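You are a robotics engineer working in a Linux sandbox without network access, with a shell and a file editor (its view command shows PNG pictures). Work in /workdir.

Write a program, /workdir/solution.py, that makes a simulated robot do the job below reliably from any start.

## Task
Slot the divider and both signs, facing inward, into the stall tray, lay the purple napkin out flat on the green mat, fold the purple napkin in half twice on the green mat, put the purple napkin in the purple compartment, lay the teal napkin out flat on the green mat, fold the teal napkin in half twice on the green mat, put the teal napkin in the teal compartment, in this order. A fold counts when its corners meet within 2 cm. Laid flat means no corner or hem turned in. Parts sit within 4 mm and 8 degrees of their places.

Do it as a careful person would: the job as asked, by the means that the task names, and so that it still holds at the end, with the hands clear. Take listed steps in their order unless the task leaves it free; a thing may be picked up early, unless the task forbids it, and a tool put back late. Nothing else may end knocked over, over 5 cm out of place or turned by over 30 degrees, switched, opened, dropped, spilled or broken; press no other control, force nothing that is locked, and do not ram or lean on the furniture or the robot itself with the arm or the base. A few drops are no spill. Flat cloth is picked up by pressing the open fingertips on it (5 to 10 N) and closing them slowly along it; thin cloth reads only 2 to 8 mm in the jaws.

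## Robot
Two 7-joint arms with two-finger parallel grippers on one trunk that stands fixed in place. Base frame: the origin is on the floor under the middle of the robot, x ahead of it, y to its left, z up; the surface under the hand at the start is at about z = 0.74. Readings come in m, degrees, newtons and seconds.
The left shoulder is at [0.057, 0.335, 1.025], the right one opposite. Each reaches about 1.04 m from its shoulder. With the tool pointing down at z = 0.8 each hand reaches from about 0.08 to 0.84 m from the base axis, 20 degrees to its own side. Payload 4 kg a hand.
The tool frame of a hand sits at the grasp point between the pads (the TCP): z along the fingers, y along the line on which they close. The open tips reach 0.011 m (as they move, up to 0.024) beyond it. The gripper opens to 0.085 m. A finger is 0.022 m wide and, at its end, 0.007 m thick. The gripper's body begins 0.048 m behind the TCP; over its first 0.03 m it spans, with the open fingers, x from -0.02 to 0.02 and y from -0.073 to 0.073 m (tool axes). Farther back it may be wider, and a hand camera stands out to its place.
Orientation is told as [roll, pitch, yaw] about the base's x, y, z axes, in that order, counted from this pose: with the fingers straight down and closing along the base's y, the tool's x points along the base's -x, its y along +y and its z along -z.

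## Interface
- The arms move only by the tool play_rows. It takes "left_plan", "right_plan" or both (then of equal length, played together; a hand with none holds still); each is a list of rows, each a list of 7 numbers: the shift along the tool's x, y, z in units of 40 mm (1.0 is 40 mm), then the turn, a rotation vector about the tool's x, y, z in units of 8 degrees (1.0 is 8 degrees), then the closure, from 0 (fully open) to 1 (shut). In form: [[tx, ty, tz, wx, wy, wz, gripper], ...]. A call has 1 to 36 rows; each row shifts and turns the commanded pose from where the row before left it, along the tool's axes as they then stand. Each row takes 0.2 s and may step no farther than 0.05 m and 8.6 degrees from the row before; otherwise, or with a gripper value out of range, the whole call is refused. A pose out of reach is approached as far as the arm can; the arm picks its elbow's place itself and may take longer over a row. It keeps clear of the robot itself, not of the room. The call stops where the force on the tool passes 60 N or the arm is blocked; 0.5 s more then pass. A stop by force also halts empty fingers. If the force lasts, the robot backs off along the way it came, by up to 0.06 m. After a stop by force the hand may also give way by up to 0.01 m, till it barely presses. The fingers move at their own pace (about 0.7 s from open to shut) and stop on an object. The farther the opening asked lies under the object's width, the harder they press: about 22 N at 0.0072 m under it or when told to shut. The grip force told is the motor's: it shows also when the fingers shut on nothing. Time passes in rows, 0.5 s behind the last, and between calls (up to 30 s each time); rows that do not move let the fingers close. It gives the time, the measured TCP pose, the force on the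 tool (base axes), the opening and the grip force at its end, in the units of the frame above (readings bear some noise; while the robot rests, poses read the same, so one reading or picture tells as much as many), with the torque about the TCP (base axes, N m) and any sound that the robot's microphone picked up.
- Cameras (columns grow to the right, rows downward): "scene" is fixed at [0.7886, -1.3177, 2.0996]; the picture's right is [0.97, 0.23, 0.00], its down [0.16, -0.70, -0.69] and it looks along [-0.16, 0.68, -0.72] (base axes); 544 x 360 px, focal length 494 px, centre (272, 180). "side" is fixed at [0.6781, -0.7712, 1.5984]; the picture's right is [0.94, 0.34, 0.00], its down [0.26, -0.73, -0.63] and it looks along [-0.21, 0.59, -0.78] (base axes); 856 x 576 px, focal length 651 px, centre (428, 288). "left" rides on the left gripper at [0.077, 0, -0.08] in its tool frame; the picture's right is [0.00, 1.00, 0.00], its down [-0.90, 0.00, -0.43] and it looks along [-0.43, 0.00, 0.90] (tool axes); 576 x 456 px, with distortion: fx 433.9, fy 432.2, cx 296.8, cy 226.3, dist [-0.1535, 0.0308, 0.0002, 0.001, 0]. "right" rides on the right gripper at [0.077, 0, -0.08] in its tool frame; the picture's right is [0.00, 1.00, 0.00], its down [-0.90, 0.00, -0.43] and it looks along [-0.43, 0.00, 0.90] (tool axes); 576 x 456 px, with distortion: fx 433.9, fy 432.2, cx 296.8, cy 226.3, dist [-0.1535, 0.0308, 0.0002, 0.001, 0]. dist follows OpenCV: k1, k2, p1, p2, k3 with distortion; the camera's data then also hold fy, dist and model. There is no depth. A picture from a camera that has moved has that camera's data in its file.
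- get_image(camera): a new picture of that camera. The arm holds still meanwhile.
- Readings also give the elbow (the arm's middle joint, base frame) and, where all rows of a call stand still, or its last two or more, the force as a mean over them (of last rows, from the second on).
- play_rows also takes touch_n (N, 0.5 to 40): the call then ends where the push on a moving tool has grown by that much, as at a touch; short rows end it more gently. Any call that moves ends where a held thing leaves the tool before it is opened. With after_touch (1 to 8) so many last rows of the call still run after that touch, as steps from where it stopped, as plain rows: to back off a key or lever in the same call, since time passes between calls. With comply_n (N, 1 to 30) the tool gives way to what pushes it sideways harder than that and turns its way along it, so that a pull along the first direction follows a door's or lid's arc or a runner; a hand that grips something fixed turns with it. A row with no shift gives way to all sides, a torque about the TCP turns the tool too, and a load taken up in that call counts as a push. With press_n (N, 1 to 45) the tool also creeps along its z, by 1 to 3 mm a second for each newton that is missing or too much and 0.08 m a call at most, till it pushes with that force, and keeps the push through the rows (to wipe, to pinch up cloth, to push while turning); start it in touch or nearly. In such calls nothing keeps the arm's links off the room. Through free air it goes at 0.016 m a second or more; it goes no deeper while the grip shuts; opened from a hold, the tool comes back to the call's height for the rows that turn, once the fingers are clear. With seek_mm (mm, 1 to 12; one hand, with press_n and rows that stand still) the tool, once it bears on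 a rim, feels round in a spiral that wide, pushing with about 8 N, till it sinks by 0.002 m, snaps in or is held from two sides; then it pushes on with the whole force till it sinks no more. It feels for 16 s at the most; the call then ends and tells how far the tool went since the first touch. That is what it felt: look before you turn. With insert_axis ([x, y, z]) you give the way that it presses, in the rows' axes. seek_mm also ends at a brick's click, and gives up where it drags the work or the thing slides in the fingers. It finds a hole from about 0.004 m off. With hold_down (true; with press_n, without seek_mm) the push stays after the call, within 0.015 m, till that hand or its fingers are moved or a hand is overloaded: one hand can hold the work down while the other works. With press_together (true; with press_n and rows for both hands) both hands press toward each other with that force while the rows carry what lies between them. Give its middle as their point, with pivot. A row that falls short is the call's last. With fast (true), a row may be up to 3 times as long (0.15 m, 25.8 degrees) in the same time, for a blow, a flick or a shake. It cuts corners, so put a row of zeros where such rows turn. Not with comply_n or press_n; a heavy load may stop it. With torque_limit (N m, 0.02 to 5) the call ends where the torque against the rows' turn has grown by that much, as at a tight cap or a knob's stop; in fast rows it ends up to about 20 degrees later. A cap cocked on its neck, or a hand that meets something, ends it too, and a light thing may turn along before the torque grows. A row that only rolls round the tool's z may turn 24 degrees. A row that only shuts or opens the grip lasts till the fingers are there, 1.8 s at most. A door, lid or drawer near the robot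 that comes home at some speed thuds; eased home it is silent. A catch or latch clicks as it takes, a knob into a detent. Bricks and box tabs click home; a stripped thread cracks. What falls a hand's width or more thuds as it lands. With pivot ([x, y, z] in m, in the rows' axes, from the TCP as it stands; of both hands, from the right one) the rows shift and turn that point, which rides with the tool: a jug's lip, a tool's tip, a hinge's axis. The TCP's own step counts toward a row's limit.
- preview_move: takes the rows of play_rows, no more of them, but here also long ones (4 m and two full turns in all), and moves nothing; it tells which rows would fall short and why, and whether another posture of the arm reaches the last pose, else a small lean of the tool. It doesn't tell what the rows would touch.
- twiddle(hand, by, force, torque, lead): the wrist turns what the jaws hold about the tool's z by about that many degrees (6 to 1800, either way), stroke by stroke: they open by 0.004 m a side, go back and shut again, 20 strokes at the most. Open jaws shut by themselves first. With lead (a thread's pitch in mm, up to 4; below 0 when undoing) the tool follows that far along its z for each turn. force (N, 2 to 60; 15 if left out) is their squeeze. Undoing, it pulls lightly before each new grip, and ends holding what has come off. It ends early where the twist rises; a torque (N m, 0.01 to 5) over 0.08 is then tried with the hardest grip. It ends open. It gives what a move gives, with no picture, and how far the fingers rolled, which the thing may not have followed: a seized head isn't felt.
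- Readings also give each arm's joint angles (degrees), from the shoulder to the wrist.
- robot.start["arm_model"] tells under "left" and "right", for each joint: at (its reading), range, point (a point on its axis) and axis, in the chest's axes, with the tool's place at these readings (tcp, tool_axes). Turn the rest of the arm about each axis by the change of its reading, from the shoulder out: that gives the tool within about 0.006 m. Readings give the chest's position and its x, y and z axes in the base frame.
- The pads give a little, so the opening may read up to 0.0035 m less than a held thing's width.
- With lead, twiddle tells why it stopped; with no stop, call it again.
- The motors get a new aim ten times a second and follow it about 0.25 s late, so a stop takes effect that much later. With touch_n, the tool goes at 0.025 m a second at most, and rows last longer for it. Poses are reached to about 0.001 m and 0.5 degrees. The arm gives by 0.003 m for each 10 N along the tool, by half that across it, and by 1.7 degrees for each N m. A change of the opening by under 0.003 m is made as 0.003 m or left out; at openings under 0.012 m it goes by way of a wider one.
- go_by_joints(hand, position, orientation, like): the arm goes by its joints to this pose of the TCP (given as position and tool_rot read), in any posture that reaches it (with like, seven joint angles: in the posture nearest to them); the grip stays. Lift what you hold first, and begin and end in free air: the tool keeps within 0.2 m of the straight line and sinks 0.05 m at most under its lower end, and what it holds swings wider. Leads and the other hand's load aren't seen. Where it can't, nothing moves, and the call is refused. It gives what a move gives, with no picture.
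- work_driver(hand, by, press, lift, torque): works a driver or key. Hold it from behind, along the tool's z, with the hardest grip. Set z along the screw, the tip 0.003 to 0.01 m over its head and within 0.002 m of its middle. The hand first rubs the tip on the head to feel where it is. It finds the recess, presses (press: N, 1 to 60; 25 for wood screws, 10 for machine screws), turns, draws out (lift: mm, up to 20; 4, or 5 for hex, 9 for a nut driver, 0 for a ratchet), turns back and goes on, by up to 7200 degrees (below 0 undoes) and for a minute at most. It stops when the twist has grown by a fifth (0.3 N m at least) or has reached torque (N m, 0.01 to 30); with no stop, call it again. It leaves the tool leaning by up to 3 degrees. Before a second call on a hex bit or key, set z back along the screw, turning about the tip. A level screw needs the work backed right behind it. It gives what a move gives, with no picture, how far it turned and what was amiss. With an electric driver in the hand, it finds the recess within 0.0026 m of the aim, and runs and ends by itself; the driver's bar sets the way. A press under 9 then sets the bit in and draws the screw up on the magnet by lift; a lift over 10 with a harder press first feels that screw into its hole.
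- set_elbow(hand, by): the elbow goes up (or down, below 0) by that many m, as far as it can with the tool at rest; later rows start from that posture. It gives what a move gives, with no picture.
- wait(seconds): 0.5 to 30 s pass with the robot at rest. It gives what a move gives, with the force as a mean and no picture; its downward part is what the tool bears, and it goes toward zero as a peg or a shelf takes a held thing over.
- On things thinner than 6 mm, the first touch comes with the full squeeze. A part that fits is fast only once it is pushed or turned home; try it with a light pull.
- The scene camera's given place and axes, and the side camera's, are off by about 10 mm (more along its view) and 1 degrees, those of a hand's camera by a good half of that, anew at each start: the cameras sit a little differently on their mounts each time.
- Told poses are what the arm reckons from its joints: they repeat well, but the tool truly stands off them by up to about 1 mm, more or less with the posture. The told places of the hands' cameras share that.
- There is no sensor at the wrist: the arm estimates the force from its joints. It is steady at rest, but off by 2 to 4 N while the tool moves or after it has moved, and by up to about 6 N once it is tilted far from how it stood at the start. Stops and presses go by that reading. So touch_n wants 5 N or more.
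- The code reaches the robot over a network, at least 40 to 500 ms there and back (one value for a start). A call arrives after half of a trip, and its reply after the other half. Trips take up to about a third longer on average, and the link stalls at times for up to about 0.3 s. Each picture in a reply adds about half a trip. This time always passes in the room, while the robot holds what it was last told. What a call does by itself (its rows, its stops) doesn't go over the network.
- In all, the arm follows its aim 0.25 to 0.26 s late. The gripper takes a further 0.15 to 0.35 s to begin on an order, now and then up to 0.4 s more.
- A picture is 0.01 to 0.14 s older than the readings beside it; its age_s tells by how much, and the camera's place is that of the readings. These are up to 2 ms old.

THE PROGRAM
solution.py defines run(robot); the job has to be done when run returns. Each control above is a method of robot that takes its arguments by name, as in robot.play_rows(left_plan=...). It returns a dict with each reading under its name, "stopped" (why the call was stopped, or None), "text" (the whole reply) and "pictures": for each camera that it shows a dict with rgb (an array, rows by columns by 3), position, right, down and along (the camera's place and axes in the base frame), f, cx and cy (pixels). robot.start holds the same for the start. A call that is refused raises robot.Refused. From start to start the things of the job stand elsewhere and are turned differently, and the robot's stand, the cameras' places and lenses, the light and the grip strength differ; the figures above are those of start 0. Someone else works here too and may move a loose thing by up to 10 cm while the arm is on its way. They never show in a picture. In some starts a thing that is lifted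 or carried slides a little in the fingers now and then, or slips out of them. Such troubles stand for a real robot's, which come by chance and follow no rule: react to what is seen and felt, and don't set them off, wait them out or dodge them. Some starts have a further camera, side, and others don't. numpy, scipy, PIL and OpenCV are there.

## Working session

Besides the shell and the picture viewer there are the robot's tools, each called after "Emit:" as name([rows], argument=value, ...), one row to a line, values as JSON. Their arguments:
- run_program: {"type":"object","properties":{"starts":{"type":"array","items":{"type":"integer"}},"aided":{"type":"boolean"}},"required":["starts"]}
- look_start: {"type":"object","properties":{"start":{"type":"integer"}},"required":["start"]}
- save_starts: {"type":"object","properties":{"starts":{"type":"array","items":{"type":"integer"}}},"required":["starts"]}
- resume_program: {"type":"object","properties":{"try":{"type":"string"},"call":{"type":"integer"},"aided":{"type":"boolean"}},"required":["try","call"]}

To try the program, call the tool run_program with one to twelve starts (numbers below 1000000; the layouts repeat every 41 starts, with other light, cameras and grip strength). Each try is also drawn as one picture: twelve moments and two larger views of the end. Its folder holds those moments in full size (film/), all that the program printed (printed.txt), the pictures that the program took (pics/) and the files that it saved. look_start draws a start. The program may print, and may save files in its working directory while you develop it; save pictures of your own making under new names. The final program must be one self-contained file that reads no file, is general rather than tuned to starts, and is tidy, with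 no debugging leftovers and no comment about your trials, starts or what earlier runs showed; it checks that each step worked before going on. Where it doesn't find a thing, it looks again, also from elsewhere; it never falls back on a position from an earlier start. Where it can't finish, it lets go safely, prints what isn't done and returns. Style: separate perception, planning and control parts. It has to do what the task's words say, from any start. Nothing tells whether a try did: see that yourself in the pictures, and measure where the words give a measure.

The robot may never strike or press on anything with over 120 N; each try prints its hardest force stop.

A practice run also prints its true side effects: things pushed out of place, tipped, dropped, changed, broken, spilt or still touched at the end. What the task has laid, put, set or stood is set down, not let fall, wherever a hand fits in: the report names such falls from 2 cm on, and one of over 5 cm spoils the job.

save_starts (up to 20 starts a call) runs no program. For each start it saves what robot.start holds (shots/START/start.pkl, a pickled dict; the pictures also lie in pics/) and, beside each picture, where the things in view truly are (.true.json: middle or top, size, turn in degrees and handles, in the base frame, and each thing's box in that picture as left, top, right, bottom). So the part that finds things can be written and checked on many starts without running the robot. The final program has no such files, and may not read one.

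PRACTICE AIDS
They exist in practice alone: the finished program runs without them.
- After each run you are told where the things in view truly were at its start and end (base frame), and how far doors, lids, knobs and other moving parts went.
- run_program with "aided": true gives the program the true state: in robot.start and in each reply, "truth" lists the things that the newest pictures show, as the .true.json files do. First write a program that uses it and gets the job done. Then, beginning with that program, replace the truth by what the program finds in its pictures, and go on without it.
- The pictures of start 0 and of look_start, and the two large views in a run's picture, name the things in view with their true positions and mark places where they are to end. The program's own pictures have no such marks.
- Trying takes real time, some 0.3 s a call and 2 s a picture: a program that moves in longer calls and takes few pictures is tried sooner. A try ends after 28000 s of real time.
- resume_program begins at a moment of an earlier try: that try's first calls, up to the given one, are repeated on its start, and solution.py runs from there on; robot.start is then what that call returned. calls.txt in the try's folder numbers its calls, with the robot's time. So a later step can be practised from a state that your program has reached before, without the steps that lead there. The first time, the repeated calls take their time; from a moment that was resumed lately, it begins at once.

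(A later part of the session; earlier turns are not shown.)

```bash
cd /workdir && cat src/e_job.py
```

```text
# ======================================================================================
# The job
# ======================================================================================

WORK_AREA = Place(0.5, 0.05)
WORK_SPAN = (1.0, 1.7)
CARRY_HEIGHT = 0.83


class Bench:
    """The robot at the table, with what it last saw of the things on it."""

    def __init__(self, robot):
        self.arms, self.cameras = Arms(robot), Cameras(robot)
        self.mat, self.tray, self.block = WORK_AREA, None, None
        self.seated = []

    def set_up(self):
        self.mat = find_mat(self.cameras.picture("scene"), WORK_AREA, WORK_SPAN) or WORK_AREA
        for hand in sorted(HANDS, key=lambda h: -SIDE[h] * self.arms.pose(h).point[1]):
            self.arms.reset_posture(hand, rest_pose(hand, self.mat))
        for hand in HANDS:
            self._calibrate(hand)

    def _calibrate(self, hand):
        for _ in range(2):
            self.mat, _ = self.locate("mat", hand, self.mat, find_mat, lambda _, rough: rough, 270.0, 0.48)
            middle, pictures = self.mat.at(0.0, 0.04 * SIDE[hand], 1.0), []
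            poses = [Pose(middle, yaw, UPRIGHT, FULL_OPENING) for yaw in (270.0, 180.0, 90.0)]
            for pose in poses + [Pose(self.mat.at(0.0, -0.06, 0.86), 90.0, UPRIGHT, FULL_OPENING)]:
                self.arms.go(hand, pose, pose)
                pictures.append(self.cameras.picture(hand))
            found = calibrate(pictures[:-1], pictures[-1], self.mat, self.arms.width(hand))
            if found:
                self.cameras.mounts[hand], self.mat = found
                self.cameras.casts[hand] = colour_cast(pictures[1], self.mat)
                return
        raise Trouble(f"the {hand} camera's pictures of the mat do not agree")

    def rest(self, *hands):
        for hand in hands:
            pose = rest_pose(hand, self.mat).opened(0.0 if self.arms.holds(hand) else FULL_OPENING)
            if np.linalg.norm(self.arms.pose(hand).point - pose.point) > 0.05:
                self.arms.travel({hand: pose})

    def free_hands(self):
        """Set down whatever is held, and take shut fingers up and away before they open."""
        self.cameras.loads.clear()
        for hand in HANDS:
            if self.arms.holds(hand):
                self.arms.set_down(hand)
            elif self.arms.openings[hand] == 0.0:
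                self.arms.go(hand, self.arms.pose(hand).backed(0.04))

    def look(self, hand, target, yaw, distance):
        """A picture from above the target, with the other hand out of the way; None if out of reach."""
        pose = view_pose(hand, target, distance, yaw, 0.0 if self.arms.holds(hand) else FULL_OPENING)
        if pose is None:
            return None
        self.rest(*(other for other in HANDS if other != hand))
        try:
            self.arms.travel({hand: pose})
        except FellShort:
            return None
        return self.cameras.picture(hand)

    def locate(self, name, hand, guess, find, fit, yaw, distance, aside=0.0):
        """A thing's exact place and a picture of it. Follows it if it has been moved, and searches if it is lost."""
        for lead in self._leads(guess, find):
            for attempt in range(3):
                picture = self.look(hand, lead.at(aside), lead.yaw + yaw, distance + 0.02 * attempt)
                rough = picture and find(picture, lead, (0.7, 0.7))
                if not rough:
                    break
                place = rough.distance(lead) < 0.03 and fit(picture, rough)
                if place:
                    return place, picture
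                lead = rough
        raise Trouble(f"the {name} is not to be found")

    def _leads(self, guess, find):
        """Rough places: the last known one, then what the fixed cameras show, then what the hands see from high up."""
        if guess:
            yield guess
        for name in self.cameras.fixed:
            yield from filter(None, [find(self.cameras.picture(name), WORK_AREA, WORK_SPAN)])
        for spot in search_spots(guess or self.mat):
            hand = "left" if spot.y > 0.1 else "right"
            picture = self.look(hand, spot.at(), 180.0, 0.5)
            yield from filter(None, [picture and find(picture, spot, (0.9, 0.9))])

    def locate_tray(self, hand):
        fit = partial(fit_tray, divided=DIVIDER in self.seated)
        self.tray, picture = self.locate("tray", hand, self.tray, find_tray, fit, PART_YAW[hand], 0.34, aside=0.08)
        return picture

    def locate_block(self, hand):
        self.block, _ = self.locate("block of parts", hand, self.block, find_block, fit_block, PART_YAW[hand], 0.33)


class Fitter:
    """Takes the divider and the signs from the block to their seats in the tray."""

    def __init__(self, bench):
        self.bench, self.arms, self.cameras = bench, bench.arms, bench.cameras

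    def fit(self, part):
        bench = self.bench
        if bench.block is None:
            bench.locate_tray("right")
            bench.locate_block("right")
        salvage = Salvage(bench, part)
        for attempt in range(6):
            try:
                fallen = attempt and salvage.find()
                self._insert(salvage.fetch(fallen) if fallen else self._take(part))
            except Dropped as mishap:
                print(f"Trying again: {mishap}.")
            bench.free_hands()
            if self._seated(part):
                return
        raise Trouble(f"the {part.name} does not come to sit in its slot")

    def _insert(self, grip):
        self.cameras.loads[grip.hand] = grip.in_tool(grip.part.corners)
        for attempt in range(4):
            if self._slot_divider(grip) if grip.part is DIVIDER else self._slot_sign(grip, gauge=attempt > 0):
                return self.arms.let_go(grip.hand, 0.017)
            self.arms.shift([grip.hand], 0.04 * Z, step=0.01)
            self._check_held(grip)
            self.bench.locate_tray(grip.hand)
        raise Trouble(f"the {grip.part.name} does not go into its slot")

    def _take(self, part):
        bench, arms = self.bench, self.arms
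        for _ in range(4):
            hand = choose_grip(part, bench.block, bench.tray).hand
            bench.locate_tray(hand)
            bench.locate_block(hand)
            grip = choose_grip(part, bench.block, bench.tray)
            if grip.hand != hand:
                continue
            pose = grip.pose(bench.block, part.stand, opening=PART_OPENING)
            arms.travel({hand: pose.moved(0.05 * Z)})
            picture = self.cameras.picture(hand)
            if not still_there(picture, block_marks(picture, bench.block), bench.block):
                continue
            arms.go(hand, pose.moved(0.028 * Z))
            if not arms.go(hand, pose, step=0.005, touch_n=10):
                arms.go(hand, pose)
                arms.stay([hand], opening=0.0)
                arms.stay([hand], 2)
                if arms.holds(hand) and arms.width(hand) < part.size[0] + 0.003:
                    arms.shift([hand], 0.02 * Z, step=0.007)
                    return grip
                arms.stay([hand], opening=PART_OPENING)
            arms.shift([hand], 0.05 * Z, step=0.015)
        raise Trouble(f"the {part.name} cannot be gripped")

    def _hover(self, grip, foot, tilt=0.0):
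        """Bring the part's foot to this point over the tray; tells whether the tray is still there."""
        tray = self.bench.tray
        pose = grip.pose(tray, foot, tilt)
        self.arms.travel({grip.hand: pose}, height=grip.pose(tray, (0.0, 0.0, CARRY_HEIGHT)).point[2])
        self.arms.go(grip.hand, pose)
        self._check_held(grip)
        picture = self.cameras.picture(grip.hand)
        return still_there(picture, felt_marks(picture, tray, DIVIDER in self.bench.seated), tray)

    def _check_held(self, grip):
        if not self.arms.holds(grip.hand):
            raise Dropped(f"the {grip.part.name} has slipped out of the fingers")

    def _lower(self, grip, foot, tilt=0.0, force=8):
        """Go down by feel; gives how far short of that foot point the part has stopped."""
        pose = grip.pose(self.bench.tray, foot, tilt)
        self._check_held(grip)
        self.arms.go(grip.hand, pose, step=0.004, touch_n=force)
        self._check_held(grip)
        return self.arms.pose(grip.hand).point[2] - pose.point[2]

    def _slot_divider(self, grip):
        """Tilted, one lower corner goes into its channel first; the other follows once it is clear of its wall."""
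        x, tilt, tray = DIVIDER.seat[0], 3.5, self.bench.tray
        if not self._hover(grip, (x, -0.002, TRAY_RIM + 0.025), tilt):
            return False
        short = self._lower(grip, (x, -0.002, TRAY_RIM - 0.002), tilt)
        if short > 0.002:
            grip = replace(grip, slid=short + 0.003)
        self.arms.go(grip.hand, *(grip.pose(tray, (x, y, TRAY_RIM - 0.002), tilt) for y in (-0.002, 0.002)), step=0.004)
        if self._lower(grip, (x, 0.002, TRAY_RIM - 0.011), tilt, force=10) > 0.003:
            return False
        self.arms.go(grip.hand, grip.pose(tray, (x, 0.001, TRAY_RIM - 0.012)), step=0.004)
        return self._lower(grip, (x, 0.0005, TRAY_FLOOR - 0.005), force=12) < 0.012

    def _slot_sign(self, grip, gauge):
        """With `gauge`, the rail beside the slot is touched first, to learn how far the sign has slid in the fingers."""
        x, y, z = grip.part.seat
        beside = x - 0.008 * gauge
        if not self._hover(grip, (beside, y, TRAY_RIM + 0.02)):
            return False
        if gauge:
            grip = replace(grip, slid=max(0.0, self._lower(grip, (beside, y, TRAY_RIM - 0.006)) - 0.004))
            self.arms.go(grip.hand, *(grip.pose(self.bench.tray, (at, y, TRAY_RIM + 0.005)) for at in (beside, x, x)))
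        if self._lower(grip, (x, y, z - 0.004)) < 0.014:
            return True
        before = self.arms.pose(grip.hand)
        self.arms.stay([grip.hand], 2, press_n=10, seek_mm=4, insert_axis=(before.axes.T @ -Z).tolist())
        self._check_held(grip)
        return before.point[2] - self.arms.pose(grip.hand).point[2] > 0.007

    def _seated(self, part):
        bench = self.bench
        bench.seated.append(part)
        if any(is_seated(bench.locate_tray("right"), part, bench.tray) for _ in range(2)):
            return True
        bench.seated.remove(part)
        return False


class Salvage:
    """Gets a part back into the right hand after a fall. Made before the part is taken, it keeps how the table looked."""

    def __init__(self, bench, part):
        self.bench, self.arms, self.part = bench, bench.arms, part
        self.area = Place((bench.tray.x + bench.block.x) / 2, (bench.tray.y + bench.block.y) / 2)
        self.before = self._survey()
        self.failed = 0

    def _survey(self):
        return [self.bench.look("right", self.area.at(), yaw, 0.48) for yaw in (90.0, 180.0, 270.0)]

    def find(self):
        pairs = zip(self.before, self._survey())
        return find_fallen([Change(old, new, self.area) for old, new in pairs if old and new], self.part)

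    def fetch(self, board):
        """Lay the part on the mat, where it can be made out exactly; from there the left hand passes it to the right."""
        place = sorting_place(self.bench.mat)
        if np.linalg.norm(board.middle - place.at()) > 0.04:
            self._lay_flat(self._catch(board), board, place)
        self.bench.locate_tray("right")
        return self._pass_over(place)

    def _catch(self, board):
        bench = self.bench
        standing = PARTS[PARTS.index(self.part) + 1:]
        catches = plan_catches(self.part, board, known_bodies(bench.tray, bench.block, bench.seated, standing))
        if not catches:
            raise Trouble(f"there is no room for the fingers at the fallen {self.part.name}")
        catch = catches[3 * self.failed % len(catches)]
        bench.rest(*(hand for hand in HANDS if hand != catch.hand))
        self.arms.travel({catch.hand: catch.pose.backed(0.08)})
        self.arms.go(catch.hand, catch.pose.backed(0.045))
        if not self._close_on(catch.hand, catch.pose, catch.width):
            self.failed += 1
            raise Dropped(f"the fingers have missed the fallen {self.part.name}")
        return catch

    def _close_on(self, hand, pose, width):
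        """Go to the pose by feel and shut the fingers, along what they touch; tells whether they hold that width."""
        arms = self.arms
        touched = arms.go(hand, pose, step=0.004, touch_n=6)
        closing = Pinch(pose, 5, 0.004, max(width - 0.012, 0.0)).closing(arms.pose(hand))
        arms.go(hand, *closing, closing[-1].opened(0.0), **({"press_n": 5} if touched else {}))
        if arms.holds(hand) and abs(arms.width(hand) - width) < 0.004 + 0.1 * width:
            return True
        arms.let_go(hand, 0.014)
        return False

    def _lay_flat(self, catch, board, place):
        """Held by its faces, the part is set down aslant, so that it tips over."""
        hand, arms = catch.hand, self.arms
        lean = 35 * SIDE[hand] * Y if catch.width <= self.part.size[0] else UPRIGHT
        middle = (board.middle - catch.pose.point) @ catch.pose.axes
        arms.go(hand, arms.pose(hand).backed(0.03), step=0.007)
        arms.travel({hand: Pose.placing(middle, place.at(z=TABLE + 0.06), 180.0, lean, 0.0)}, height=0.9)
        self._check_held(hand)
        arms.set_down(hand)

    def _pick_up(self, place):
        """Take the flat part by its edges. Gives its middle in the left tool's frame, and how to present it."""
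        bench, arms, part = self.bench, self.arms, self.part
        for _ in range(3):
            seen = part_on_mat(bench.look("left", place.at(), 180.0, 0.32), part, bench.mat)
            if seen is None:
                break
            place, face_up = seen
            pose, width, yaw = edge_hold(part, place)
            arms.travel({"left": pose.backed(0.035)})
            if still_there(bench.cameras.picture("left"), flat_marks(part), place) and self._close_on("left", pose, width):
                held = arms.pose("left")
                x, y, _ = (place.at() - held.point) @ held.axes
                return np.array([x, y, tip_reach(width) - part.size[0] / 2]), yaw, face_up
        raise Dropped(f"the {part.name} cannot be picked up from the mat")

    def _pass_over(self, place):
        bench, arms = self.bench, self.arms
        grip = Grip(self.part, "right", 0.0)
        left, right = hand_over(grip, *self._pick_up(place), place)
        arms.shift(["left"], 0.02 * Z, step=0.007)
        arms.travel({"left": left})
        self._check_held("left")
        arms.travel({"right": right.backed(0.06)})
        self._check_held("left")
        arms.go("right", right, right, step=0.01)
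        arms.stay(["right"], opening=0.0)
        arms.stay(["right"], 2)
        self._check_held("right")
        arms.let_go("left", 0.03)
        arms.go("left", Pose(place.at(0.0, 0.27, 1.03), 270.0, UPRIGHT, FULL_OPENING))
        arms.reset_posture("left", rest_pose("left", bench.mat))
        return grip

    def _check_held(self, hand):
        if not self.arms.holds(hand):
            raise Dropped(f"the {self.part.name} has slipped out of the fingers")


class Folder:
    """Lays one napkin out, folds it twice and puts it away."""

    def __init__(self, bench, colour):
        self.bench, self.arms, self.cameras, self.colour = bench, bench.arms, bench.cameras, colour
        self.napkin = self.packet = None

    # ---- Laying out

    def lay_out(self):
        for _ in range(6):
            picture = self._look_at_napkin()
            drag = next_drag(self.napkin, fold_place(self.bench.mat))
            if drag is None:
                if not lies_flat(picture, self.colour, self.napkin):
                    raise Trouble(f"the {self.colour} napkin does not lie flat")
                return
            self.arms.travel({"left": drag.start.moved(0.04 * Z)})
            if self._undisturbed("left"):
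                self.arms.press_on_table({"left": drag.start}, 8.5)
                self.arms.drag("left", drag.end, 8.5)
                self.arms.shift(["left"], 0.06 * Z)
                shift = drag.end.tips - drag.start.tips
                self.napkin = Place(self.napkin.x + shift[0], self.napkin.y + shift[1], self.bench.mat.yaw)
        raise Trouble(f"the {self.colour} napkin does not come to lie on the mat")

    def _find(self, picture, around, span):
        return find_napkin(picture, self.colour, self.bench.tray, around, span)

    def _look_at_napkin(self):
        self.napkin, picture = self.bench.locate(f"{self.colour} napkin", "left", self.napkin, self._find,
                                                 partial(fit_napkin, colour=self.colour), 270.0, 0.42)
        return picture

    def _undisturbed(self, hand):
        return still_there(self.cameras.picture(hand), hem_marks(self.colour), self.napkin)

    # ---- Folding

    def fold_once(self):
        pinches = self._pinch_middle_line()
        goal, (way, across, _) = fold_place(self.bench.mat), self.napkin.axes.T
        self._lay_down({hand: fold_path(pinch, goal.at(-0.17) + SIDE[hand] * PINCH_SPREAD * across, way, pinch.start.yaw, 22)
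                        for hand, pinch in pinches.items()})
        self._look_on_mat(goal)
        self._check_size((NAPKIN / 2, NAPKIN))

    def _pinch_middle_line(self):
        arms = self.arms
        for _ in range(3):
            spots = {hand: self.napkin.at(0.0, SIDE[hand] * PINCH_SPREAD) for hand in HANDS}
            yaws = {hand: self.napkin.yaw + 180 + 90 * SIDE[hand] for hand in HANDS}
            for hand in HANDS:
                arms.travel({hand: Pose(spots[hand] + [0, 0.03 * SIDE[hand], 0.19], yaws[hand], UPRIGHT, FULL_OPENING)})
                spots[hand] = midline_point(self.cameras.picture(hand), self.colour, self.napkin, SIDE[hand] * PINCH_SPREAD)
            arms.move({hand: [Pose.tips_at(spots[hand] + 0.04 * Z, yaws[hand], opening=FIRST_PINCHES[0])] for hand in HANDS})
            if all(self._undisturbed(hand) for hand in HANDS):
                break
            self.lay_out()
        else:
            raise Trouble(f"the {self.colour} napkin does not stay in place")
        for opening in FIRST_PINCHES:
            pinches = {hand: Pinch(Pose.tips_at(spots[hand], yaws[hand], opening=opening), 12) for hand in HANDS}
            if arms.pinch(pinches):
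                return pinches
            arms.leave_cloth(HANDS)
        raise Trouble(f"the {self.colour} napkin cannot be pinched up")

    def fold_twice(self):
        mat = self.bench.mat
        pinch = self._pinch_packet(middle_pinches)
        self._lay_down({"right": fold_path(pinch, mat.at(0.03, 0.17), -mat.axes[:, 1], mat.yaw + 180, 42)})
        self._look_on_mat(mat.shifted(0.04, -0.01))
        self._gather_corners(lambda: self._look_on_mat(self.packet.place), TABLE, neat=0.013)

    def _pinch_packet(self, plan):
        """Make the pinches that `plan` gives for the folded napkin, of which the last has to hold it."""
        for _ in range(3):
            *tucks, hold = plan(self.packet)
            self.arms.travel({"right": (*tucks, hold)[0].start.moved(0.04 * Z)})
            if packet_unmoved(self.cameras.picture("right"), self.colour, self.bench.tray, self.packet):
                for tuck in tucks:
                    self.arms.pinch({"right": tuck})
                    self.arms.go("right", self.arms.pose("right").moved(0.04 * Z), hold.start.moved(0.04 * Z), step=0.015)
                if self.arms.pinch({"right": hold}):
                    return hold
                self.arms.leave_cloth(["right"])
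            self._look_on_mat(self.packet.place)
        raise Trouble(f"the folded {self.colour} napkin cannot be pinched up")

    def _lay_down(self, paths):
        """Play the hands' stages together, checking the hold for as long as the cloth hangs."""
        for number, stages in enumerate(zip(*paths.values())):
            self.arms.move({hand: poses for hand, (poses, _) in zip(paths, stages)}, step=stages[0][1])
            if number < 2 and not all(map(self.arms.holds, paths)):
                raise Dropped(f"the {self.colour} napkin has slipped out of the fingers")

    def _gather_corners(self, look, floor, neat, room=np.inf):
        """Nudge the loose corners together for as long as they are seen to fan out."""
        for allowed in (neat, 0.014, 0.018):
            pinch = corner_pinch(self.packet, floor, room)
            if pinch is None or self.packet.corner_spread() < allowed:
                break
            self.arms.travel({"right": pinch.start.moved(0.05 * Z)})
            self.arms.pinch({"right": pinch})
            self.arms.leave_cloth(["right"])
            look()
        self._check_size((NAPKIN / 2, NAPKIN / 2))
        if self.packet.corner_spread() > 0.025:
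            raise Trouble(f"the {self.colour} napkin's corners do not meet")

    def _look_on_mat(self, around):
        for _ in range(3):
            picture = self.bench.look("right", around.at(), 180.0, 0.31)
            self.packet = packet_on_mat(picture, self.colour, self.bench.tray, around)
            if self.packet.whole:
                return
            around = Place(*self.packet.middle[:2], around.yaw)
        raise Trouble(f"the folded {self.colour} napkin cannot be made out")

    def _check_size(self, size):
        excess = self.packet.extent - size
        if excess.max() > 0.03 or excess.min() < -0.05:
            raise Trouble(f"the {self.colour} napkin does not lie folded in half")

    # ---- Putting away

    def put_away(self):
        self.bench.locate_tray("right")
        self._look_on_mat(self.packet.place)
        pinch = self._pinch_packet(lambda packet: [crease_pinch(packet)])
        self._lay_down({"right": stow_path(pinch, self.bench.tray, self.colour)})
        self._look_in_tray()
        self._gather_corners(self._look_in_tray, TRAY_FLOOR, neat=0.011, room=0.089)

    def _look_in_tray(self):
        picture = self.bench.look("right", self.bench.tray.at(COMPARTMENT_X[self.colour]), 180.0, 0.27)
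        self.packet = packet_in_tray(picture, self.colour, self.bench.tray)


def run(robot):
    bench = Bench(robot)
    fitter = Fitter(bench)
    steps = [("find the things on the table", bench.set_up)]
    steps += [(f"slot the {part.name} into the tray", partial(fitter.fit, part)) for part in PARTS]
    for colour in COMPARTMENT_X:
        folder = Folder(bench, colour)
        steps += [(f"lay the {colour} napkin out on the mat", folder.lay_out),
                  (f"fold the {colour} napkin in half", folder.fold_once),
                  (f"fold the {colour} napkin in half again", folder.fold_twice),
                  (f"put the {colour} napkin in its compartment", folder.put_away)]
    try:
        while steps:
            steps[0][1]()
            steps.pop(0)
    except (Trouble, robot.Refused) as trouble:
        print(f"Stopped: {trouble}. Not done: {'; '.join(name for name, _ in steps)}.")
    try:
        bench.free_hands()
        bench.rest(*HANDS)
    except (Trouble, robot.Refused) as trouble:
        print(f"The hands are not clear: {trouble}.")
```

```bash
cd /workdir && sed -n 1,330p src/b_see.py
```

```text
# ======================================================================================
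# Perception
# ======================================================================================

# Weights on log(R, G, B) that tell a surface from what lies around it.
GREENER = np.array([-1.0, 1.0, 0.0])
BLUER = np.array([-1.0, 0.0, 1.0])
MORE_PURPLE = np.array([0.0, -1.0, 1.0])
LESS_GREEN = np.array([1.0, -2.0, 1.0])
BRIGHTER = np.ones(3) / 3
DARK_LEVEL = 15.0


class Picture:
    """One picture with the camera's projection, corrected by the camera's true seat on its mount."""

    def __init__(self, data, mount=np.zeros(6), cast=np.zeros(3)):
        self.rgb = np.asarray(data["rgb"], np.float32)
        self.log = (np.log(self.rgb + DARK_LEVEL) - cast).astype(np.float32)
        self.told_place = np.array(data["position"], float)
        self.told_axes = np.array([data["right"], data["down"], data["along"]], float).T
        self.focal = np.array([data["f"], data.get("fy", data["f"])], float)
        self.centre = np.array([data["cx"], data["cy"]], float)
        self.distortion = np.array(data.get("dist", np.zeros(5)), float)
        self.clear = np.ones(self.rgb.shape[:2], np.uint8)
        self.set_mount(mount)

    def set_mount(self, mount):
        self.place = self.told_place + self.told_axes @ mount[:3]
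        self.axes = self.told_axes @ Rotation.from_rotvec(mount[3:]).as_matrix()

    def hide_fingers(self):
        """Leave out the dark shapes that reach in from the lower border of a hand's picture."""
        value = cv2.GaussianBlur(self.rgb, (0, 0), 1.5).max(axis=2)
        half = len(value) // 2
        dark = (value < 0.42 * np.median(value[:half])).astype(np.uint8)
        dark[:half] = 0
        dark = cv2.morphologyEx(dark, cv2.MORPH_OPEN, np.ones((7, 7), np.uint8))
        _, labels = cv2.connectedComponents(dark)
        fingers = np.isin(labels, labels[-1][labels[-1] > 0]).astype(np.uint8)
        self.clear = 1 - cv2.dilate(fingers, np.ones((45, 71), np.uint8))

    def hide(self, points):
        """Leave out what a body with these corners covers."""
        hull = cv2.convexHull(self.project(points).astype(np.int32))
        cv2.fillConvexPoly(self.clear, hull, 0)
        cv2.polylines(self.clear, [hull], True, 0, 30)

    def from_tool(self, points):
        """Base-frame places of points that are given in the tool frame of this camera's hand."""
        sin, cos = np.sin(np.radians(CAMERA_TILT)), np.cos(np.radians(CAMERA_TILT))
        camera_axes = np.array([[0, 1, 0], [-cos, 0, -sin], [-sin, 0, cos]]).T
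        return (points - CAMERA_PLACE) @ camera_axes @ self.told_axes.T + self.told_place

    def project(self, points):
        seen = (points - self.place) @ self.axes
        depth = np.maximum(seen[..., 2], 1e-3)
        x, y = seen[..., 0] / depth, seen[..., 1] / depth
        r2 = np.minimum(x * x + y * y, 1.5)
        k1, k2, p1, p2, k3 = self.distortion
        gain = 1 + r2 * (k1 + r2 * (k2 + r2 * k3))
        bent = np.stack([x * gain + 2 * p1 * x * y + p2 * (r2 + 2 * x * x),
                         y * gain + p1 * (r2 + 2 * y * y) + 2 * p2 * x * y], axis=-1)
        return bent * self.focal + self.centre

    def read(self, pixels, with_fingers=False):
        """Log colours at a grid of pixels, and where they are to be trusted."""
        u, v = pixels[..., 0].astype(np.float32), pixels[..., 1].astype(np.float32)
        clear = np.ones_like(self.clear) if with_fingers else self.clear
        seen = cv2.remap(clear[:-1, :-1], u - 0.5, v - 0.5, cv2.INTER_NEAREST) > 0
        return cv2.remap(self.log, u, v, cv2.INTER_LINEAR, borderMode=cv2.BORDER_REPLICATE), seen


class TopView:
    """A picture redrawn as a map of a level plane: rows run along the place's x, columns along its y."""

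    def __init__(self, picture, place, size, cell, z=TABLE):
        self.place, self.cell = place, cell
        self.xs, self.ys = (np.arange(-round(s / 2 / cell), round(s / 2 / cell) + 1) * cell for s in size)
        x, y = np.meshgrid(self.xs, self.ys, indexing="ij")
        self.points = place.to_base(np.stack([x, y, np.full_like(x, z)], axis=-1))
        self.log, self.seen = picture.read(picture.project(self.points))

    def tints(self):
        """Green over red, blue over green, and brightness."""
        log = cv2.GaussianBlur(self.log, (0, 0), 1.0)
        return log @ GREENER, log @ MORE_PURPLE, log @ BRIGHTER

    def best_match(self, patches, yaws, rim=0.02):
        """Best place and its score (up to 1) for rectangles, each given as (mask, x offset, size)."""
        reach = max(abs(offset) + np.hypot(*size) / 2 for _, offset, size in patches) + 2 * rim
        steps = np.arange(-int(reach / self.cell), int(reach / self.cell) + 1) * self.cell
        grid = np.stack(np.meshgrid(steps, steps, indexing="ij"), axis=-1)
        best = (-np.inf, None)
        for yaw in yaws:
            own = grid @ turn_about_z(yaw)[:2, :2]
            score = 0
            for mask, offset, size in patches:
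                beyond = np.max(np.abs(own - [offset, 0]) - np.array(size) / 2, axis=-1)
                inside = np.clip(0.5 - beyond / self.cell, 0, 1)
                around = (beyond < rim) * (1 - inside)
                kernel = (inside / inside.sum() - 0.5 * around / around.sum()).astype(np.float32)
                field = np.where(self.seen, mask, 0.4).astype(np.float32)
                score = score + cv2.filter2D(field, -1, kernel, borderType=cv2.BORDER_CONSTANT) / len(patches)
            i, j = np.unravel_index(np.argmax(score), score.shape)
            if score[i, j] > best[0]:
                best = (float(score[i, j]), Place(*self.points[i, j, :2], self.place.yaw + yaw))
        return best[1], best[0]


@dataclass
class Marks:
    """Points on the edges or drawn lines of a thing, in its own frame."""
    points: np.ndarray
    along: np.ndarray
    outward: np.ndarray
    weights: np.ndarray

    @staticmethod
    def line(start, end, outward, weights, spacing=0.008):
        start, end = np.array(start, float), np.array(end, float)
        length = np.linalg.norm(end - start)
        points = np.linspace(start, end, int(length / spacing) + 2)
        return Marks(points, *(np.tile(v, (len(points), 1)) for v in ((end - start) / length, outward, weights)))

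    @staticmethod
    def outline(size, z, weights, x=0.0, margin=0.008, spacing=0.008):
        sides = []
        for outward, along, depth, length in ((X, Y, *size), (-X, Y, *size), (Y, X, *size[::-1]), (-Y, X, *size[::-1])):
            middle, half = np.array([x, 0, z]) + outward * depth / 2, along * (length / 2 - margin)
            sides.append(Marks.line(middle - half, middle + half, outward, weights, spacing))
        return Marks.join(sides)

    @staticmethod
    def join(parts):
        return Marks(*(np.concatenate([getattr(p, name) for p in parts])
                       for name in ("points", "along", "outward", "weights")))

    def only(self, keep):
        return Marks(self.points[keep], self.along[keep], self.outward[keep], self.weights[keep])


@dataclass
class Sighting:
    """Where marks were found in a picture, and the direction across them there."""
    picture: Picture
    marks: Marks
    pixels: np.ndarray
    across: np.ndarray
    scale: np.ndarray

    def misfit(self, to_base):
        """Pixels by which the marks, so placed, lie outside of where they were found."""
        return np.sum((self.picture.project(to_base(self.marks.points)) - self.pixels) * self.across, axis=1)


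def sight(picture, marks, to_base, reach, least=0.2, drawn=False, smear=3, with_fingers=False):
    """Search across each mark for the strongest colour step, or for a bright drawn line."""
    pixels = picture.project(to_base(marks.points))
    along = picture.project(to_base(marks.points + 0.001 * marks.along)) - pixels
    along /= np.linalg.norm(along, axis=1, keepdims=True) + 1e-9
    across = along[:, ::-1] * [1, -1]
    scale = np.sum((picture.project(to_base(marks.points + 0.001 * marks.outward)) - pixels) * across, axis=1) / 0.001
    across, scale = across * np.sign(scale)[:, None], np.abs(scale)
    height, width = picture.clear.shape
    keep = np.all((pixels > -40) & (pixels < [width + 40, height + 40]), axis=1) & (scale > 100)
    marks, pixels, along, across, scale = marks.only(keep), pixels[keep], along[keep], across[keep], scale[keep]
    if not keep.any():
        return Sighting(picture, marks, pixels, across, scale)

    flank = 8
    steps = np.arange(-int(2 * reach * scale.max()) - flank - 2, int(2 * reach * scale.max()) + flank + 3) * 0.5
    line = pixels[:, None] + steps[None, :, None] * across[:, None]
    profile, seen = 0, True
    for shift in range(-smear, smear + 1):
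        log, clear = picture.read(line + shift * along[:, None], with_fingers)
        profile, seen = profile + np.einsum("ijk,ik->ij", log, marks.weights) / (2 * smear + 1), seen & clear
    seen = cv2.erode(seen.astype(np.uint8), np.ones((1, 2 * flank + 1), np.uint8), borderValue=0) > 0
    seen &= np.abs(steps) <= reach * scale[:, None] + 0.5
    response = -gaussian_filter1d(profile, 2.0, axis=1, order=2 if drawn else 1, mode="nearest")
    peak = np.clip(np.argmax(np.where(seen, response, -np.inf), axis=1), flank, len(steps) - flank - 1)
    rows = np.arange(len(peak))
    before, top, after = (response[rows, peak + k] for k in (-1, 0, 1))
    inner, outer = profile[rows, peak - flank + 2], profile[rows, peak + flank - 2]
    contrast = profile[rows, peak] - np.maximum(inner, outer) if drawn else inner - outer
    found = seen[rows, peak] & (top >= before) & (top >= after) & (contrast > least)
    offset = steps[peak] + 0.25 * (before - after) / np.minimum(before - 2 * top + after, -1e-9)
    return Sighting(picture, marks.only(found), (pixels + offset[:, None] * across)[found], across[found], scale[found])


def share_seen(picture, marks, place, reach):
    """The share of a thing's edges in view that show within reach of this place."""
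    around = marks.points + marks.outward * np.array([-1, 1])[:, None, None] * (reach + 0.004)
    in_view = picture.read(picture.project(place.to_base(around)))[1].all(axis=0)
    return (len(sight(picture, marks.only(in_view), place.to_base, reach).scale) + 1) / (in_view.sum() + 1)


def still_there(picture, marks, place):
    return share_seen(picture, marks, place, 0.004) >= 0.4


def fit_place(picture, marks_at, guess, reaches, least=0.2):
    """Refine a place from edges. Gives it with the number of marks that bear it out both in x and in y."""
    place = guess
    for reach in reaches:
        marks = marks_at(place)
        found = sight(picture, marks, place.to_base, reach, least)
        start = np.array([place.x, place.y, place.yaw])

        def misfit(v):
            return np.r_[found.misfit(Place(*v).to_base), (v - start) * [30, 30, 0.05]]

        fit = least_squares(misfit, start, loss="cauchy", f_scale=max(0.7, 250 * reach), x_scale=[0.001, 0.001, 0.5])
        place = Place(*fit.x)
    agree = np.abs(found.marks.outward[np.abs(fit.fun[:-3]) < 0.001 * found.scale]).sum(axis=0)
    return place, int(min(agree[:2]))


# ---- The mat, and the hand cameras' calibration on it --------------------------------

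MAT_TINT = (0.34, -0.16)
MAT_EDGES = Marks.outline(MAT_SIZE, TABLE, BLUER)
MAT_LINES = Marks.join(
    [Marks.line([i * MAT_GRID, -0.175, TABLE], [i * MAT_GRID, 0.175, TABLE], X, BRIGHTER, 0.051) for i in range(-3, 4)]
    + [Marks.line([-0.125, j * MAT_GRID, TABLE], [0.125, j * MAT_GRID, TABLE], Y, BRIGHTER, 0.051) for j in range(-4, 5)])


def mat_mask(view):
    green, blue, _ = view.tints()
    return (green > 0.14) & (green < 0.55) & (blue < -0.02) & (blue < 0.1 - 0.4 * green)


def find_mat(picture, around, span):
    view = TopView(picture, around, span, 0.005)
    mat, score = view.best_match([(mat_mask(view), 0.0, MAT_SIZE)], np.arange(-20, 21, 2))
    return mat if score > 0.4 else None


def colour_cast(picture, mat):
    """What has to come off this camera's log colours for the mat to show its usual tint."""
    view = TopView(picture, mat, (0.24, 0.24), 0.004)
    green, blue, _ = (np.median(tint[view.seen]) for tint in view.tints())
    return np.array([MAT_TINT[0] - green, 0.0, blue - MAT_TINT[1]])


def finger_marks(opening):
    """The outline of both open fingertips, in the tool frame."""
    tip, edge, lines = 0.0105, 0.0096, []
    for side in (-1, 1):
        pad = side * opening / 2
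        lines += [Marks.line([edge, pad + side * 0.0025, tip], [edge, pad + side * 0.0045, tip], Z, -BRIGHTER, 0.0002),
                  Marks.line([-0.006, pad, tip], [0.006, pad, tip], -side * Y, -BRIGHTER, 0.002),
                  Marks.line([-edge, pad, tip - 0.02], [-edge, pad, tip - 0.005], -side * Y, -BRIGHTER, 0.002)]
    return Marks.join(lines)


def calibrate(turned, close, mat, opening):
    """A hand camera's seat on its mount, and the mat's place.

    `turned` are pictures of the mat between which only the wrist has turned; `close` shows
    the open fingers in front of the mat.
    """
    def mat_to_base(v):
        lean = Rotation.from_rotvec([v[9], v[10], 0]).as_matrix()
        return lambda points: Place(*v[6:9]).to_base((points - TABLE * Z) @ lean.T + TABLE * Z)

    prior = np.r_[np.zeros(6), mat.x, mat.y, mat.yaw, np.zeros(2)]
    doubt = np.array([0.01] * 3 + [0.02] * 3 + [1, 1, 100] + [0.001, 0.001])
    values = prior
    for reach in (0.045, 0.02, 0.008, 0.004, 0.003, 0.002):
        on_mat = [sight(p, MAT_EDGES, mat_to_base(values), reach, 0.35) for p in turned]
        on_tool = []
        if reach < 0.005:
            on_mat += [sight(p, MAT_LINES, mat_to_base(values), reach, 0.025, drawn=True, smear=20) for p in turned]
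        if reach < 0.01:
            on_tool = [sight(close, finger_marks(opening), close.from_tool, 0.004, 0.2, with_fingers=True)]

        def misfit(v):
            for picture in turned + [close]:
                picture.set_mount(v[:6])
            return np.concatenate([s.misfit(mat_to_base(v)) for s in on_mat]
                                  + [s.misfit(close.from_tool) for s in on_tool] + [(v - prior) / doubt])

        values = least_squares(misfit, values, loss="cauchy", f_scale=max(0.6, 150 * reach),
                               x_scale=np.minimum(doubt, [0.01] * 8 + [1] * 3)).x
    agree = np.abs(misfit(values)) < 1.0
    if agree.sum() < max(250, 0.7 * len(agree)):
        return None
    return values[:6], Place(*values[6:9])


# ---- The tray and the block ----------------------------------------------------------

FELT_WEIGHTS = {"purple": MORE_PURPLE, "teal": BLUER}


def find_tray(picture, around, span):
    view = TopView(picture, around, span, 0.005, TRAY_FLOOR)
    green, blue, _ = view.tints()
    masks = {"purple": (blue > 0.12) & (green < 0), "teal": (green > 0.4) & (green + blue > 0.36)}
    tray, score = view.best_match([(masks[c], FELT_X[c], FELT_SIZE) for c in masks], np.arange(-30, 31, 3), rim=0.012)
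    return tray if score > 0.4 else None


def felt_marks(picture, tray, divided):
    """The felts' outlines as this camera sees them: where a wall hides an edge, that wall's upper edge."""
    eye, parts = tray.to_own(picture.place), []
    near, far, side = TRAY_INSIDE
    for colour, x in FELT_X.items():
        marks = Marks.outline(FELT_SIZE, TRAY_FLOOR, FELT_WEIGHTS[colour], x, margin=0.012, spacing=0.005)
        walls = [(-X, -near, TRAY_RIM), (X, far, TRAY_RIM), (Y, side, TRAY_RIM), (-Y, side, TRAY_RIM)]
        if divided:
            inward = X * np.sign(DIVIDER.seat[0] - x)
            walls.append((inward, inward @ DIVIDER.seat - DIVIDER.size[0] / 2, DIVIDER.seat[2] + DIVIDER.size[2]))
        keep = np.ones(len(marks.points), bool)
        for outward, distance, top in walls:
            crossing = marks.points + (eye - marks.points) * ((top - marks.points[:, 2:]) / (eye[2] - marks.points[:, 2:]))
            hidden = crossing @ outward - distance
            behind = (hidden > 0) & (marks.outward @ outward > 0.5)
            marks.points[behind] = (crossing - hidden[:, None] * outward)[behind]
            keep &= (hidden < -0.003) | (marks.outward @ outward > 0.5)
        parts.append(marks.only(keep))
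    return Marks.join(parts)


def fit_tray(picture, guess, divided):
    tray, support = fit_place(picture, partial(felt_marks, picture, divided=divided), guess, (0.009, 0.004, 0.002), 0.35)
    return tray if support >= 12 else None
```

```bash
cd /workdir && sed -n 330,640p src/b_see.py
```

```text
def brown_mask(view):
    green, blue, _ = view.tints()
    return (green < -0.08) & (blue < -0.02) & (blue - green > -0.03)


def find_block(picture, around, span):
    view = TopView(picture, around, span, 0.003, BLOCK_TOP)
    block, score = view.best_match([(brown_mask(view), 0.0, BLOCK_SIZE)], np.arange(-45, 46, 3), rim=0.015)
    return block if score > 0.5 else None


def block_marks(picture, block):
    """The block's outline against the table: its foot on the sides that face the camera, else its top."""
    marks = Marks.outline(BLOCK_SIZE, BLOCK_TOP, LESS_GREEN * 2.5, margin=0.004, spacing=0.003)
    facing = np.sum((block.to_own(picture.place) - marks.points) * marks.outward, axis=1) > 0
    marks.points[facing, 2] = TABLE
    return marks


def fit_block(picture, guess):
    block, support = fit_place(picture, partial(block_marks, picture), guess, (0.007, 0.004, 0.002))
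    return block if support >= 15 else None


# ---- The divider and the signs -------------------------------------------------------

FLOWER_HEIGHT = 0.045


def sign_offset(picture, place, foot):
    """How far along and above this foot point a sign stands, by the flower on its -x face; None if none shows."""
    y, z = np.meshgrid(np.arange(-0.03, 0.03, 0.0005), np.arange(-0.025, 0.035, 0.0005))
    face = np.stack([np.full_like(y, -0.001), y, z + FLOWER_HEIGHT], axis=-1) + foot
    log, seen = picture.read(picture.project(place.to_base(face)))
    flower = seen & (cv2.GaussianBlur(log @ MORE_PURPLE, (0, 0), 1.5) > 0.2)
    if not 400 < flower.sum() < 2000:
        return None
    return np.array([y[flower].mean(), z[flower].mean()])


def divider_rise(picture, tray):
    """How high the divider's ends stand over their places, by how much purple felt it hides from the teal side."""
    x, top, rises = DIVIDER.seat[0] - DIVIDER.size[0] / 2, DIVIDER.seat[2] + DIVIDER.size[2], []
    for side in (-1, 1):
        marks = Marks.line([x, side * 0.02, top], [x, side * 0.065, top], Z, -MORE_PURPLE, 0.003)
        edge = sight(picture, marks, tray.to_base, 0.05, 0.3)
        if len(edge.scale) < 5:
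            return None
        rises.append(-np.median(edge.misfit(tray.to_base) / edge.scale))
    beside = TopView(picture, tray.shifted(x + 0.025), (0.01, 0.1), 0.002, TRAY_FLOOR)
    return np.array(rises) if np.median(beside.tints()[0]) > DYED_TINT["teal"] else None


def is_seated(picture, part, tray):
    offset = divider_rise(picture, tray) if part is DIVIDER else sign_offset(picture, tray, part.seat)
    return offset is not None and np.abs(offset).max() < 0.006


# ---- A part that has fallen ----------------------------------------------------------

REDDER = np.array([1.0, 0.0, 0.0])
LAID_FLAT = np.array([-Z, Y, X])


@dataclass(frozen=True)
class Board:
    """A part's middle and axes, however it has come to lie."""
    middle: np.ndarray
    axes: np.ndarray


class Change:
    """What speaks for a pale thing having come into a line of sight, from two pictures taken at the same place."""

    def __init__(self, before, after, around):
        old, self.view = (TopView(picture, around, (0.6, 0.7), 0.001, BLOCK_TOP) for picture in (before, after))
        self.eye, seen = after.place, old.seen & self.view.seen
        gain = cv2.GaussianBlur(self.view.log - old.log, (0, 0), 1.0)
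        gain -= np.median(gain[seen], axis=0)
        gain = np.maximum(gain.max(axis=2), gain @ BLUER - 0.05).astype(np.float32)
        paler = np.clip(2.5 * gain / np.maximum(cv2.dilate(gain, disc(3)), 0.17) - 1, 0, 1)
        green, blue, _ = self.view.tints()
        dyed = (green > 0.1) | (blue > 0.1) | brown_mask(self.view)
        dyed = cv2.morphologyEx(dyed.astype(np.uint8), cv2.MORPH_OPEN, disc(4)) > 0
        evidence = np.where(dyed, -1.0, 1.5 * paler - 0.5) * seen
        self.evidence = cv2.GaussianBlur(evidence.astype(np.float32), (0, 0), 1.5)

    def support(self, middles, axes, face):
        """For boards at these places: the evidence summed over each one's silhouette, in parts of its face's area."""
        rays = middles[:, None] - self.eye + face @ axes.transpose(0, 2, 1)
        stretch = (BLOCK_TOP - self.eye[2]) / rays[..., 2:]
        cells = (self.view.place.to_own(self.eye + rays * stretch)[..., :2] - [self.view.xs[0], self.view.ys[0]]) / self.view.cell
        evidence = cv2.remap(self.evidence, cells[..., ::-1].astype(np.float32), None, cv2.INTER_LINEAR)
        covered = np.abs(rays @ axes[:, :, :1] / rays[..., 2:]) * stretch ** 2
        return np.mean(evidence * covered[..., 0], axis=1)


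def find_fallen(changes, part, count=600):
    """The board whose silhouettes best match what has changed, by a search that narrows step by step; None if none does."""
    rng, face = np.random.default_rng(0), part.face_points(np.sqrt(part.size[1] * part.size[2] / 200))

    def rate(middles, turns):
        axes = turns.as_matrix()
        sunk = np.maximum(TABLE - middles[:, 2] - (axes[:, 2] @ part.outline.T).min(axis=1), 0)
        return np.mean([change.support(middles, axes, face) for change in changes], axis=0) - 30 * sunk

    heat = cv2.GaussianBlur(sum(np.maximum(change.evidence, 0) ** 2 for change in changes), (0, 0), 12).ravel() ** 3.0 + 1e-9
    middles = changes[0].view.points.reshape(-1, 3)[rng.choice(len(heat), count, p=heat / heat.sum())]
    middles[:, 2] += rng.uniform(-0.015, 0.03, count)
    turns = Rotation.from_rotvec(rng.normal(0, 0.5, (count, 3))) * Rotation.from_euler(
        "yz", np.c_[np.full(count, np.pi / 2), rng.uniform(0, 2 * np.pi, count)])
    scores = rate(middles, turns)
    for step, size in enumerate(np.geomspace(1, 0.03, 200)):
        scale = size * rng.uniform(0, 1, (count, 2)) ** 2
        new_middles = middles + rng.normal(0, 0.02, (count, 3)) * scale[:, :1]
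        new_turns = Rotation.from_rotvec(rng.normal(0, 0.6, (count, 3)) * scale[:, 1:]) * turns
        pooled = np.r_[scores, rate(new_middles, new_turns)]
        keep = np.arange(count) + count * (pooled[count:] > scores)
        if step % 20 == 19:
            keep = np.resize(keep[np.argsort(-pooled[keep])[:count // 2]], count)
        middles, turns, scores = np.r_[middles, new_middles][keep], Rotation.concatenate([turns, new_turns])[keep], pooled[keep]
    best = np.argmax(scores)
    Change.score = scores[best]
    return Board(middles[best] - part.size[0] / 2 * Z, turns[best].as_matrix()) if scores[best] > 0.03 else None


def flat_marks(part):
    """The outline of a part that lies on the mat with its upper edge toward +x."""
    corners, lines = part.outline @ LAID_FLAT + (TABLE + part.size[0] / 2) * Z, []
    for start, end in zip(corners, np.roll(corners, -1, axis=0)):
        along = unit(end - start)
        lines.append(Marks.line(start + 0.003 * along, end - 0.003 * along, np.cross(Z, along), REDDER, 0.002))
    return Marks.join(lines)


def part_on_mat(picture, part, mat):
    """The place of a part that lies flat on the mat, and whether a print shows on it; None if it is not there."""
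    view = TopView(picture, mat, MAT_SIZE, 0.002)
    red = view.log @ REDDER
    pale = red > np.median(red[view.seen]) + 0.45
    steps = [(pale, (low + high - part.size[2]) / 2, (high - low, 2 * y))
             for (y, low), (_, high) in zip(part.flank[::2], part.flank[1::2])]
    rough, score = view.best_match(steps, range(0, 360, 4), rim=0.008)
    place, support = fit_place(picture, lambda _: flat_marks(part), rough, (0.006, 0.003, 0.002), 0.3)
    face = place.to_base(part.face_points(0.002) @ LAID_FLAT + TABLE * Z)
    printed = np.mean(picture.read(picture.project(face)[None])[0] @ MORE_PURPLE > 0.15) > 0.02
    return (place, printed) if score > 0.5 and support >= 20 else None


# ---- The napkins ---------------------------------------------------------------------

OPEN_CORNER = (Y - X) / np.sqrt(2)
BORDER_INSET = 0.018
CORNER_COVER = 0.44
DYED_TINT = {"purple": 0.16, "teal": 0.33}
CLOTH_WEIGHTS = {"purple": MORE_PURPLE + 0.3 * BRIGHTER, "teal": BLUER + 0.5 * BRIGHTER}


def cloth_mask(view, colour, tray):
    """Where this napkin lies outside the tray, its print included."""
    green, blue, _ = view.tints()
    if colour == "purple":
        mask = (blue > 0.08) & (green < 0.05)
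    else:
        mask = (green > 0.12) & (blue + 0.3 * green > MAT_TINT[1] + 0.3 * MAT_TINT[0] + 0.075)
    in_tray = np.all(np.abs(tray.to_own(view.points)[..., :2]) < np.array(TRAY_SIZE) / 2 + 0.01, axis=-1)
    return mask & ~in_tray & view.seen


def find_napkin(picture, colour, tray, around, span):
    view = TopView(picture, around, span, 0.004)
    napkin, score = view.best_match([(cloth_mask(view, colour, tray), 0.0, (NAPKIN, NAPKIN))], np.arange(-44, 45, 2), 0.015)
    return napkin if score > 0.5 else None


def hem_marks(colour):
    return Marks.outline((NAPKIN, NAPKIN), TABLE, CLOTH_WEIGHTS[colour], spacing=0.005)


def fit_napkin(picture, guess, colour):
    napkin, support = fit_place(picture, lambda _: hem_marks(colour), guess, (0.008, 0.005, 0.004), 0.2)
    return napkin if support >= 15 else None


def lies_flat(picture, colour, napkin):
    """Whether the hems show along the outline of the whole square."""
    return share_seen(picture, hem_marks(colour), napkin, 0.008) > 0.8


def midline_point(picture, colour, napkin, y):
    """The point halfway between the two hems, at this y of a flat napkin."""
    middle = 0.0
    for side in (-1, 1):
        marks = Marks.line([side * NAPKIN / 2, y - 0.03, TABLE], [side * NAPKIN / 2, y + 0.015, TABLE], side * X,
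                           CLOTH_WEIGHTS[colour], 0.003)
        hem = sight(picture, marks, napkin.to_base, 0.007, 0.2)
        if len(hem.scale) >= 5:
            middle -= side * np.median(hem.misfit(napkin.to_base) / hem.scale) / 2
    return napkin.at(middle, y)


def disc(radius):
    return (np.hypot(*np.mgrid[-radius:radius + 1, -radius:radius + 1]) < radius + 0.3).astype(np.uint8)


def largest_patch(mask):
    _, labels, stats, _ = cv2.connectedComponentsWithStats(mask.astype(np.uint8), connectivity=4)
    return labels == 1 + np.argmax(np.r_[stats[1:, cv2.CC_STAT_AREA], 0])


class Packet:
    """The outline of a folded napkin, measured in the frame of `place`."""

    def __init__(self, view, mask):
        mask = cv2.morphologyEx(mask.astype(np.uint8), cv2.MORPH_OPEN, np.ones((5, 5), np.uint8))
        outlines, _ = cv2.findContours(mask, cv2.RETR_EXTERNAL, cv2.CHAIN_APPROX_NONE)
        if not outlines:
            raise Trouble("the napkin is not to be seen")
        self.mask = cv2.drawContours(np.zeros_like(mask), [max(outlines, key=cv2.contourArea)], 0, 1, -1) > 0
        self.view, self.place = view, view.place
        self.area = self.mask.sum() * view.cell ** 2
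        self.whole = bool(view.seen[cv2.dilate(self.mask.astype(np.uint8), np.ones((5, 5), np.uint8)) > 0].all())
        self.middle = view.points[self.mask].mean(axis=0)

    @property
    def extent(self):
        return np.ptp(np.percentile(self.place.to_own(self.view.points[self.mask])[:, :2], (2, 98), axis=0), axis=0) / 0.96

    def span_x(self, y, half=0.012):
        """Near and far end of the cloth along the line at this y."""
        return self._span(self.mask.T, self.view.ys, self.view.xs, y, half)

    def span_y(self, x, half=0.012):
        return self._span(self.mask, self.view.xs, self.view.ys, x, half)

    def corners(self):
        """The loose corners that show: the top layer's, by its printed border, and those that stick out below it."""
        mask, grid = self.mask.astype(np.uint8), self.place.to_own(self.view.points)
        outward = grid @ OPEN_CORNER

        def tip(region):
            return grid[region][np.argsort(outward[region])[-3:]].mean(axis=0)

        corners = [tip(self.mask)]
        bright = self.view.log @ BRIGHTER
        border = cv2.morphologyEx(bright.astype(np.float32), cv2.MORPH_BLACKHAT, np.ones((7, 7), np.uint8)) > 0.1
        inner = largest_patch(cv2.erode(mask, disc(3)) & ~cv2.dilate(border.astype(np.uint8), disc(1)))
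        if inner.any() and (corners[0] - tip(inner)) @ OPEN_CORNER > 0.01:
            corners.append(tip(inner) + BORDER_INSET * OPEN_CORNER)

        cover = cv2.filter2D(cv2.GaussianBlur(mask.astype(np.float32), (0, 0), 1.0), -1, disc(6) / disc(6).sum())
        rim = self.mask & (cv2.erode(mask, disc(1)) == 0) & (outward > outward[self.mask].max() - 0.02)
        cover[~rim] = 1.0
        corners += list(grid[(cover < CORNER_COVER) & (cover == cv2.erode(cover, disc(3)))])
        return np.array(corners)

    def corner_spread(self):
        corners = self.corners()
        return float(np.linalg.norm(corners[:, None] - corners, axis=2).max())

    def _span(self, mask, lines, steps, at, half):
        rows = mask[(np.abs(lines - at) <= half) & mask.any(axis=1)]
        if not len(rows):
            raise Trouble("the napkin is not where its outline should be")
        return (float(np.median(steps[rows.argmax(axis=1)])) - self.view.cell / 2,
                float(np.median(steps[::-1][rows[:, ::-1].argmax(axis=1)])) + self.view.cell / 2)


def packet_on_mat(picture, colour, tray, around):
    """A folded napkin, in a frame at its middle whose y runs along its long hems."""
    def outline(place):
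        view = TopView(picture, place, (0.36, 0.44), 0.001, TABLE + 0.001)
        return Packet(view, cloth_mask(view, colour, tray))

    packet = outline(around)
    packet = outline(Place(*packet.middle[:2], around.yaw))
    base = 0.32 * np.ptp(packet.span_y(0.0))
    slope = (packet.span_x(-base)[0] - packet.span_x(base)[0]) / (2 * base)
    return outline(Place(*packet.middle[:2], around.yaw + np.degrees(np.arctan(slope))))


def packet_unmoved(picture, colour, tray, packet):
    view = TopView(picture, packet.place, (0.36, 0.44), 0.001, TABLE + 0.001)
    before = packet.mask & view.seen
    return np.sum(cloth_mask(view, colour, tray) & before) >= 0.8 * before.sum()


def packet_in_tray(picture, colour, tray):
    """A folded napkin on felt of its own hue, from which it differs by being paler."""
    view = TopView(picture, tray.shifted(COMPARTMENT_X[colour]), (0.184, 0.184), 0.001, TRAY_FLOOR + 0.002)
    green, blue, bright = view.tints()
    tint = blue if colour == "purple" else green
    dyed = cv2.erode((view.seen & (tint > DYED_TINT[colour])).astype(np.uint8), np.ones((5, 5), np.uint8)) > 0
    if dyed.sum() < 0.3 * dyed.size:
        raise Trouble(f"the {colour} compartment is not to be seen")
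    paleness = bright - 3 * tint
    level = np.mean(np.percentile(paleness[dyed], (12, 75)))
    pale = cv2.morphologyEx((dyed & (paleness > level)).astype(np.uint8), cv2.MORPH_OPEN, np.ones((2, 2), np.uint8))
    return Packet(view, cv2.morphologyEx(pale, cv2.MORPH_CLOSE, disc(4)))
```

```bash
cd /workdir && cat pl.sh; ls; ls tries 2>/dev/null | tail -40; ./pl.sh 038 28 35 | cut -c1-190
```

```text
r=$1; shift
for s in "$@"; do echo "== $s"; grep -v "fit_tray\|fit_block\|cal \|END\|induced\|sign_offset.*None\|divider_rise.*None\|left the tool" runs/${r}_start$s/log.txt | sed 's/array//g; s/  */ /g; s/np\.\(True\|False\)_/\1/; s/[(),'"'"']//g; s/lean \[0. 0. 0.\]//; s/Trying again: the//' | cut -c1-165; done
an1.py
build.sh
cal1.py
cal2.py
cal3.py
cl.py
cl.sh
colstat.py
dl.py
dl2.py
dv.py
ex1.py
ex10.py
ex11.py
ex12.py
ex13.py
ex14.py
ex15.py
ex16.py
ex17.py
ex18.py
ex2.py
ex3.py
ex4.py
ex5.py
ex6.py
ex7.py
ex8.py
ex9.py
fk.py
good_035.py
last.sh
lib0.py
meas1.py
mont.py
pics
pl.sh
r2.py
reach.py
runs
shots
show.sh
solution.py
sq.py
src
st.py
start0
stat1.py
summ.py
t_blk.py
t_cal.py
t_draw.py
t_face.py
t_ff.py
t_ff2.py
t_ff3.py
t_ff4.py
t_fit.py
t_h.py
t_obj.py
t_pk.py
t_pk2.py
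t_s.py
v
v25.py
v26.py
v27.py
v28.py
v29.py
v30.py
v31.py
v32.py
v33.py
v34.py
v36.py
v38.py
var.py
vc.py
vis0.py
zm.pybash: ./pl.sh: Permission denied
```

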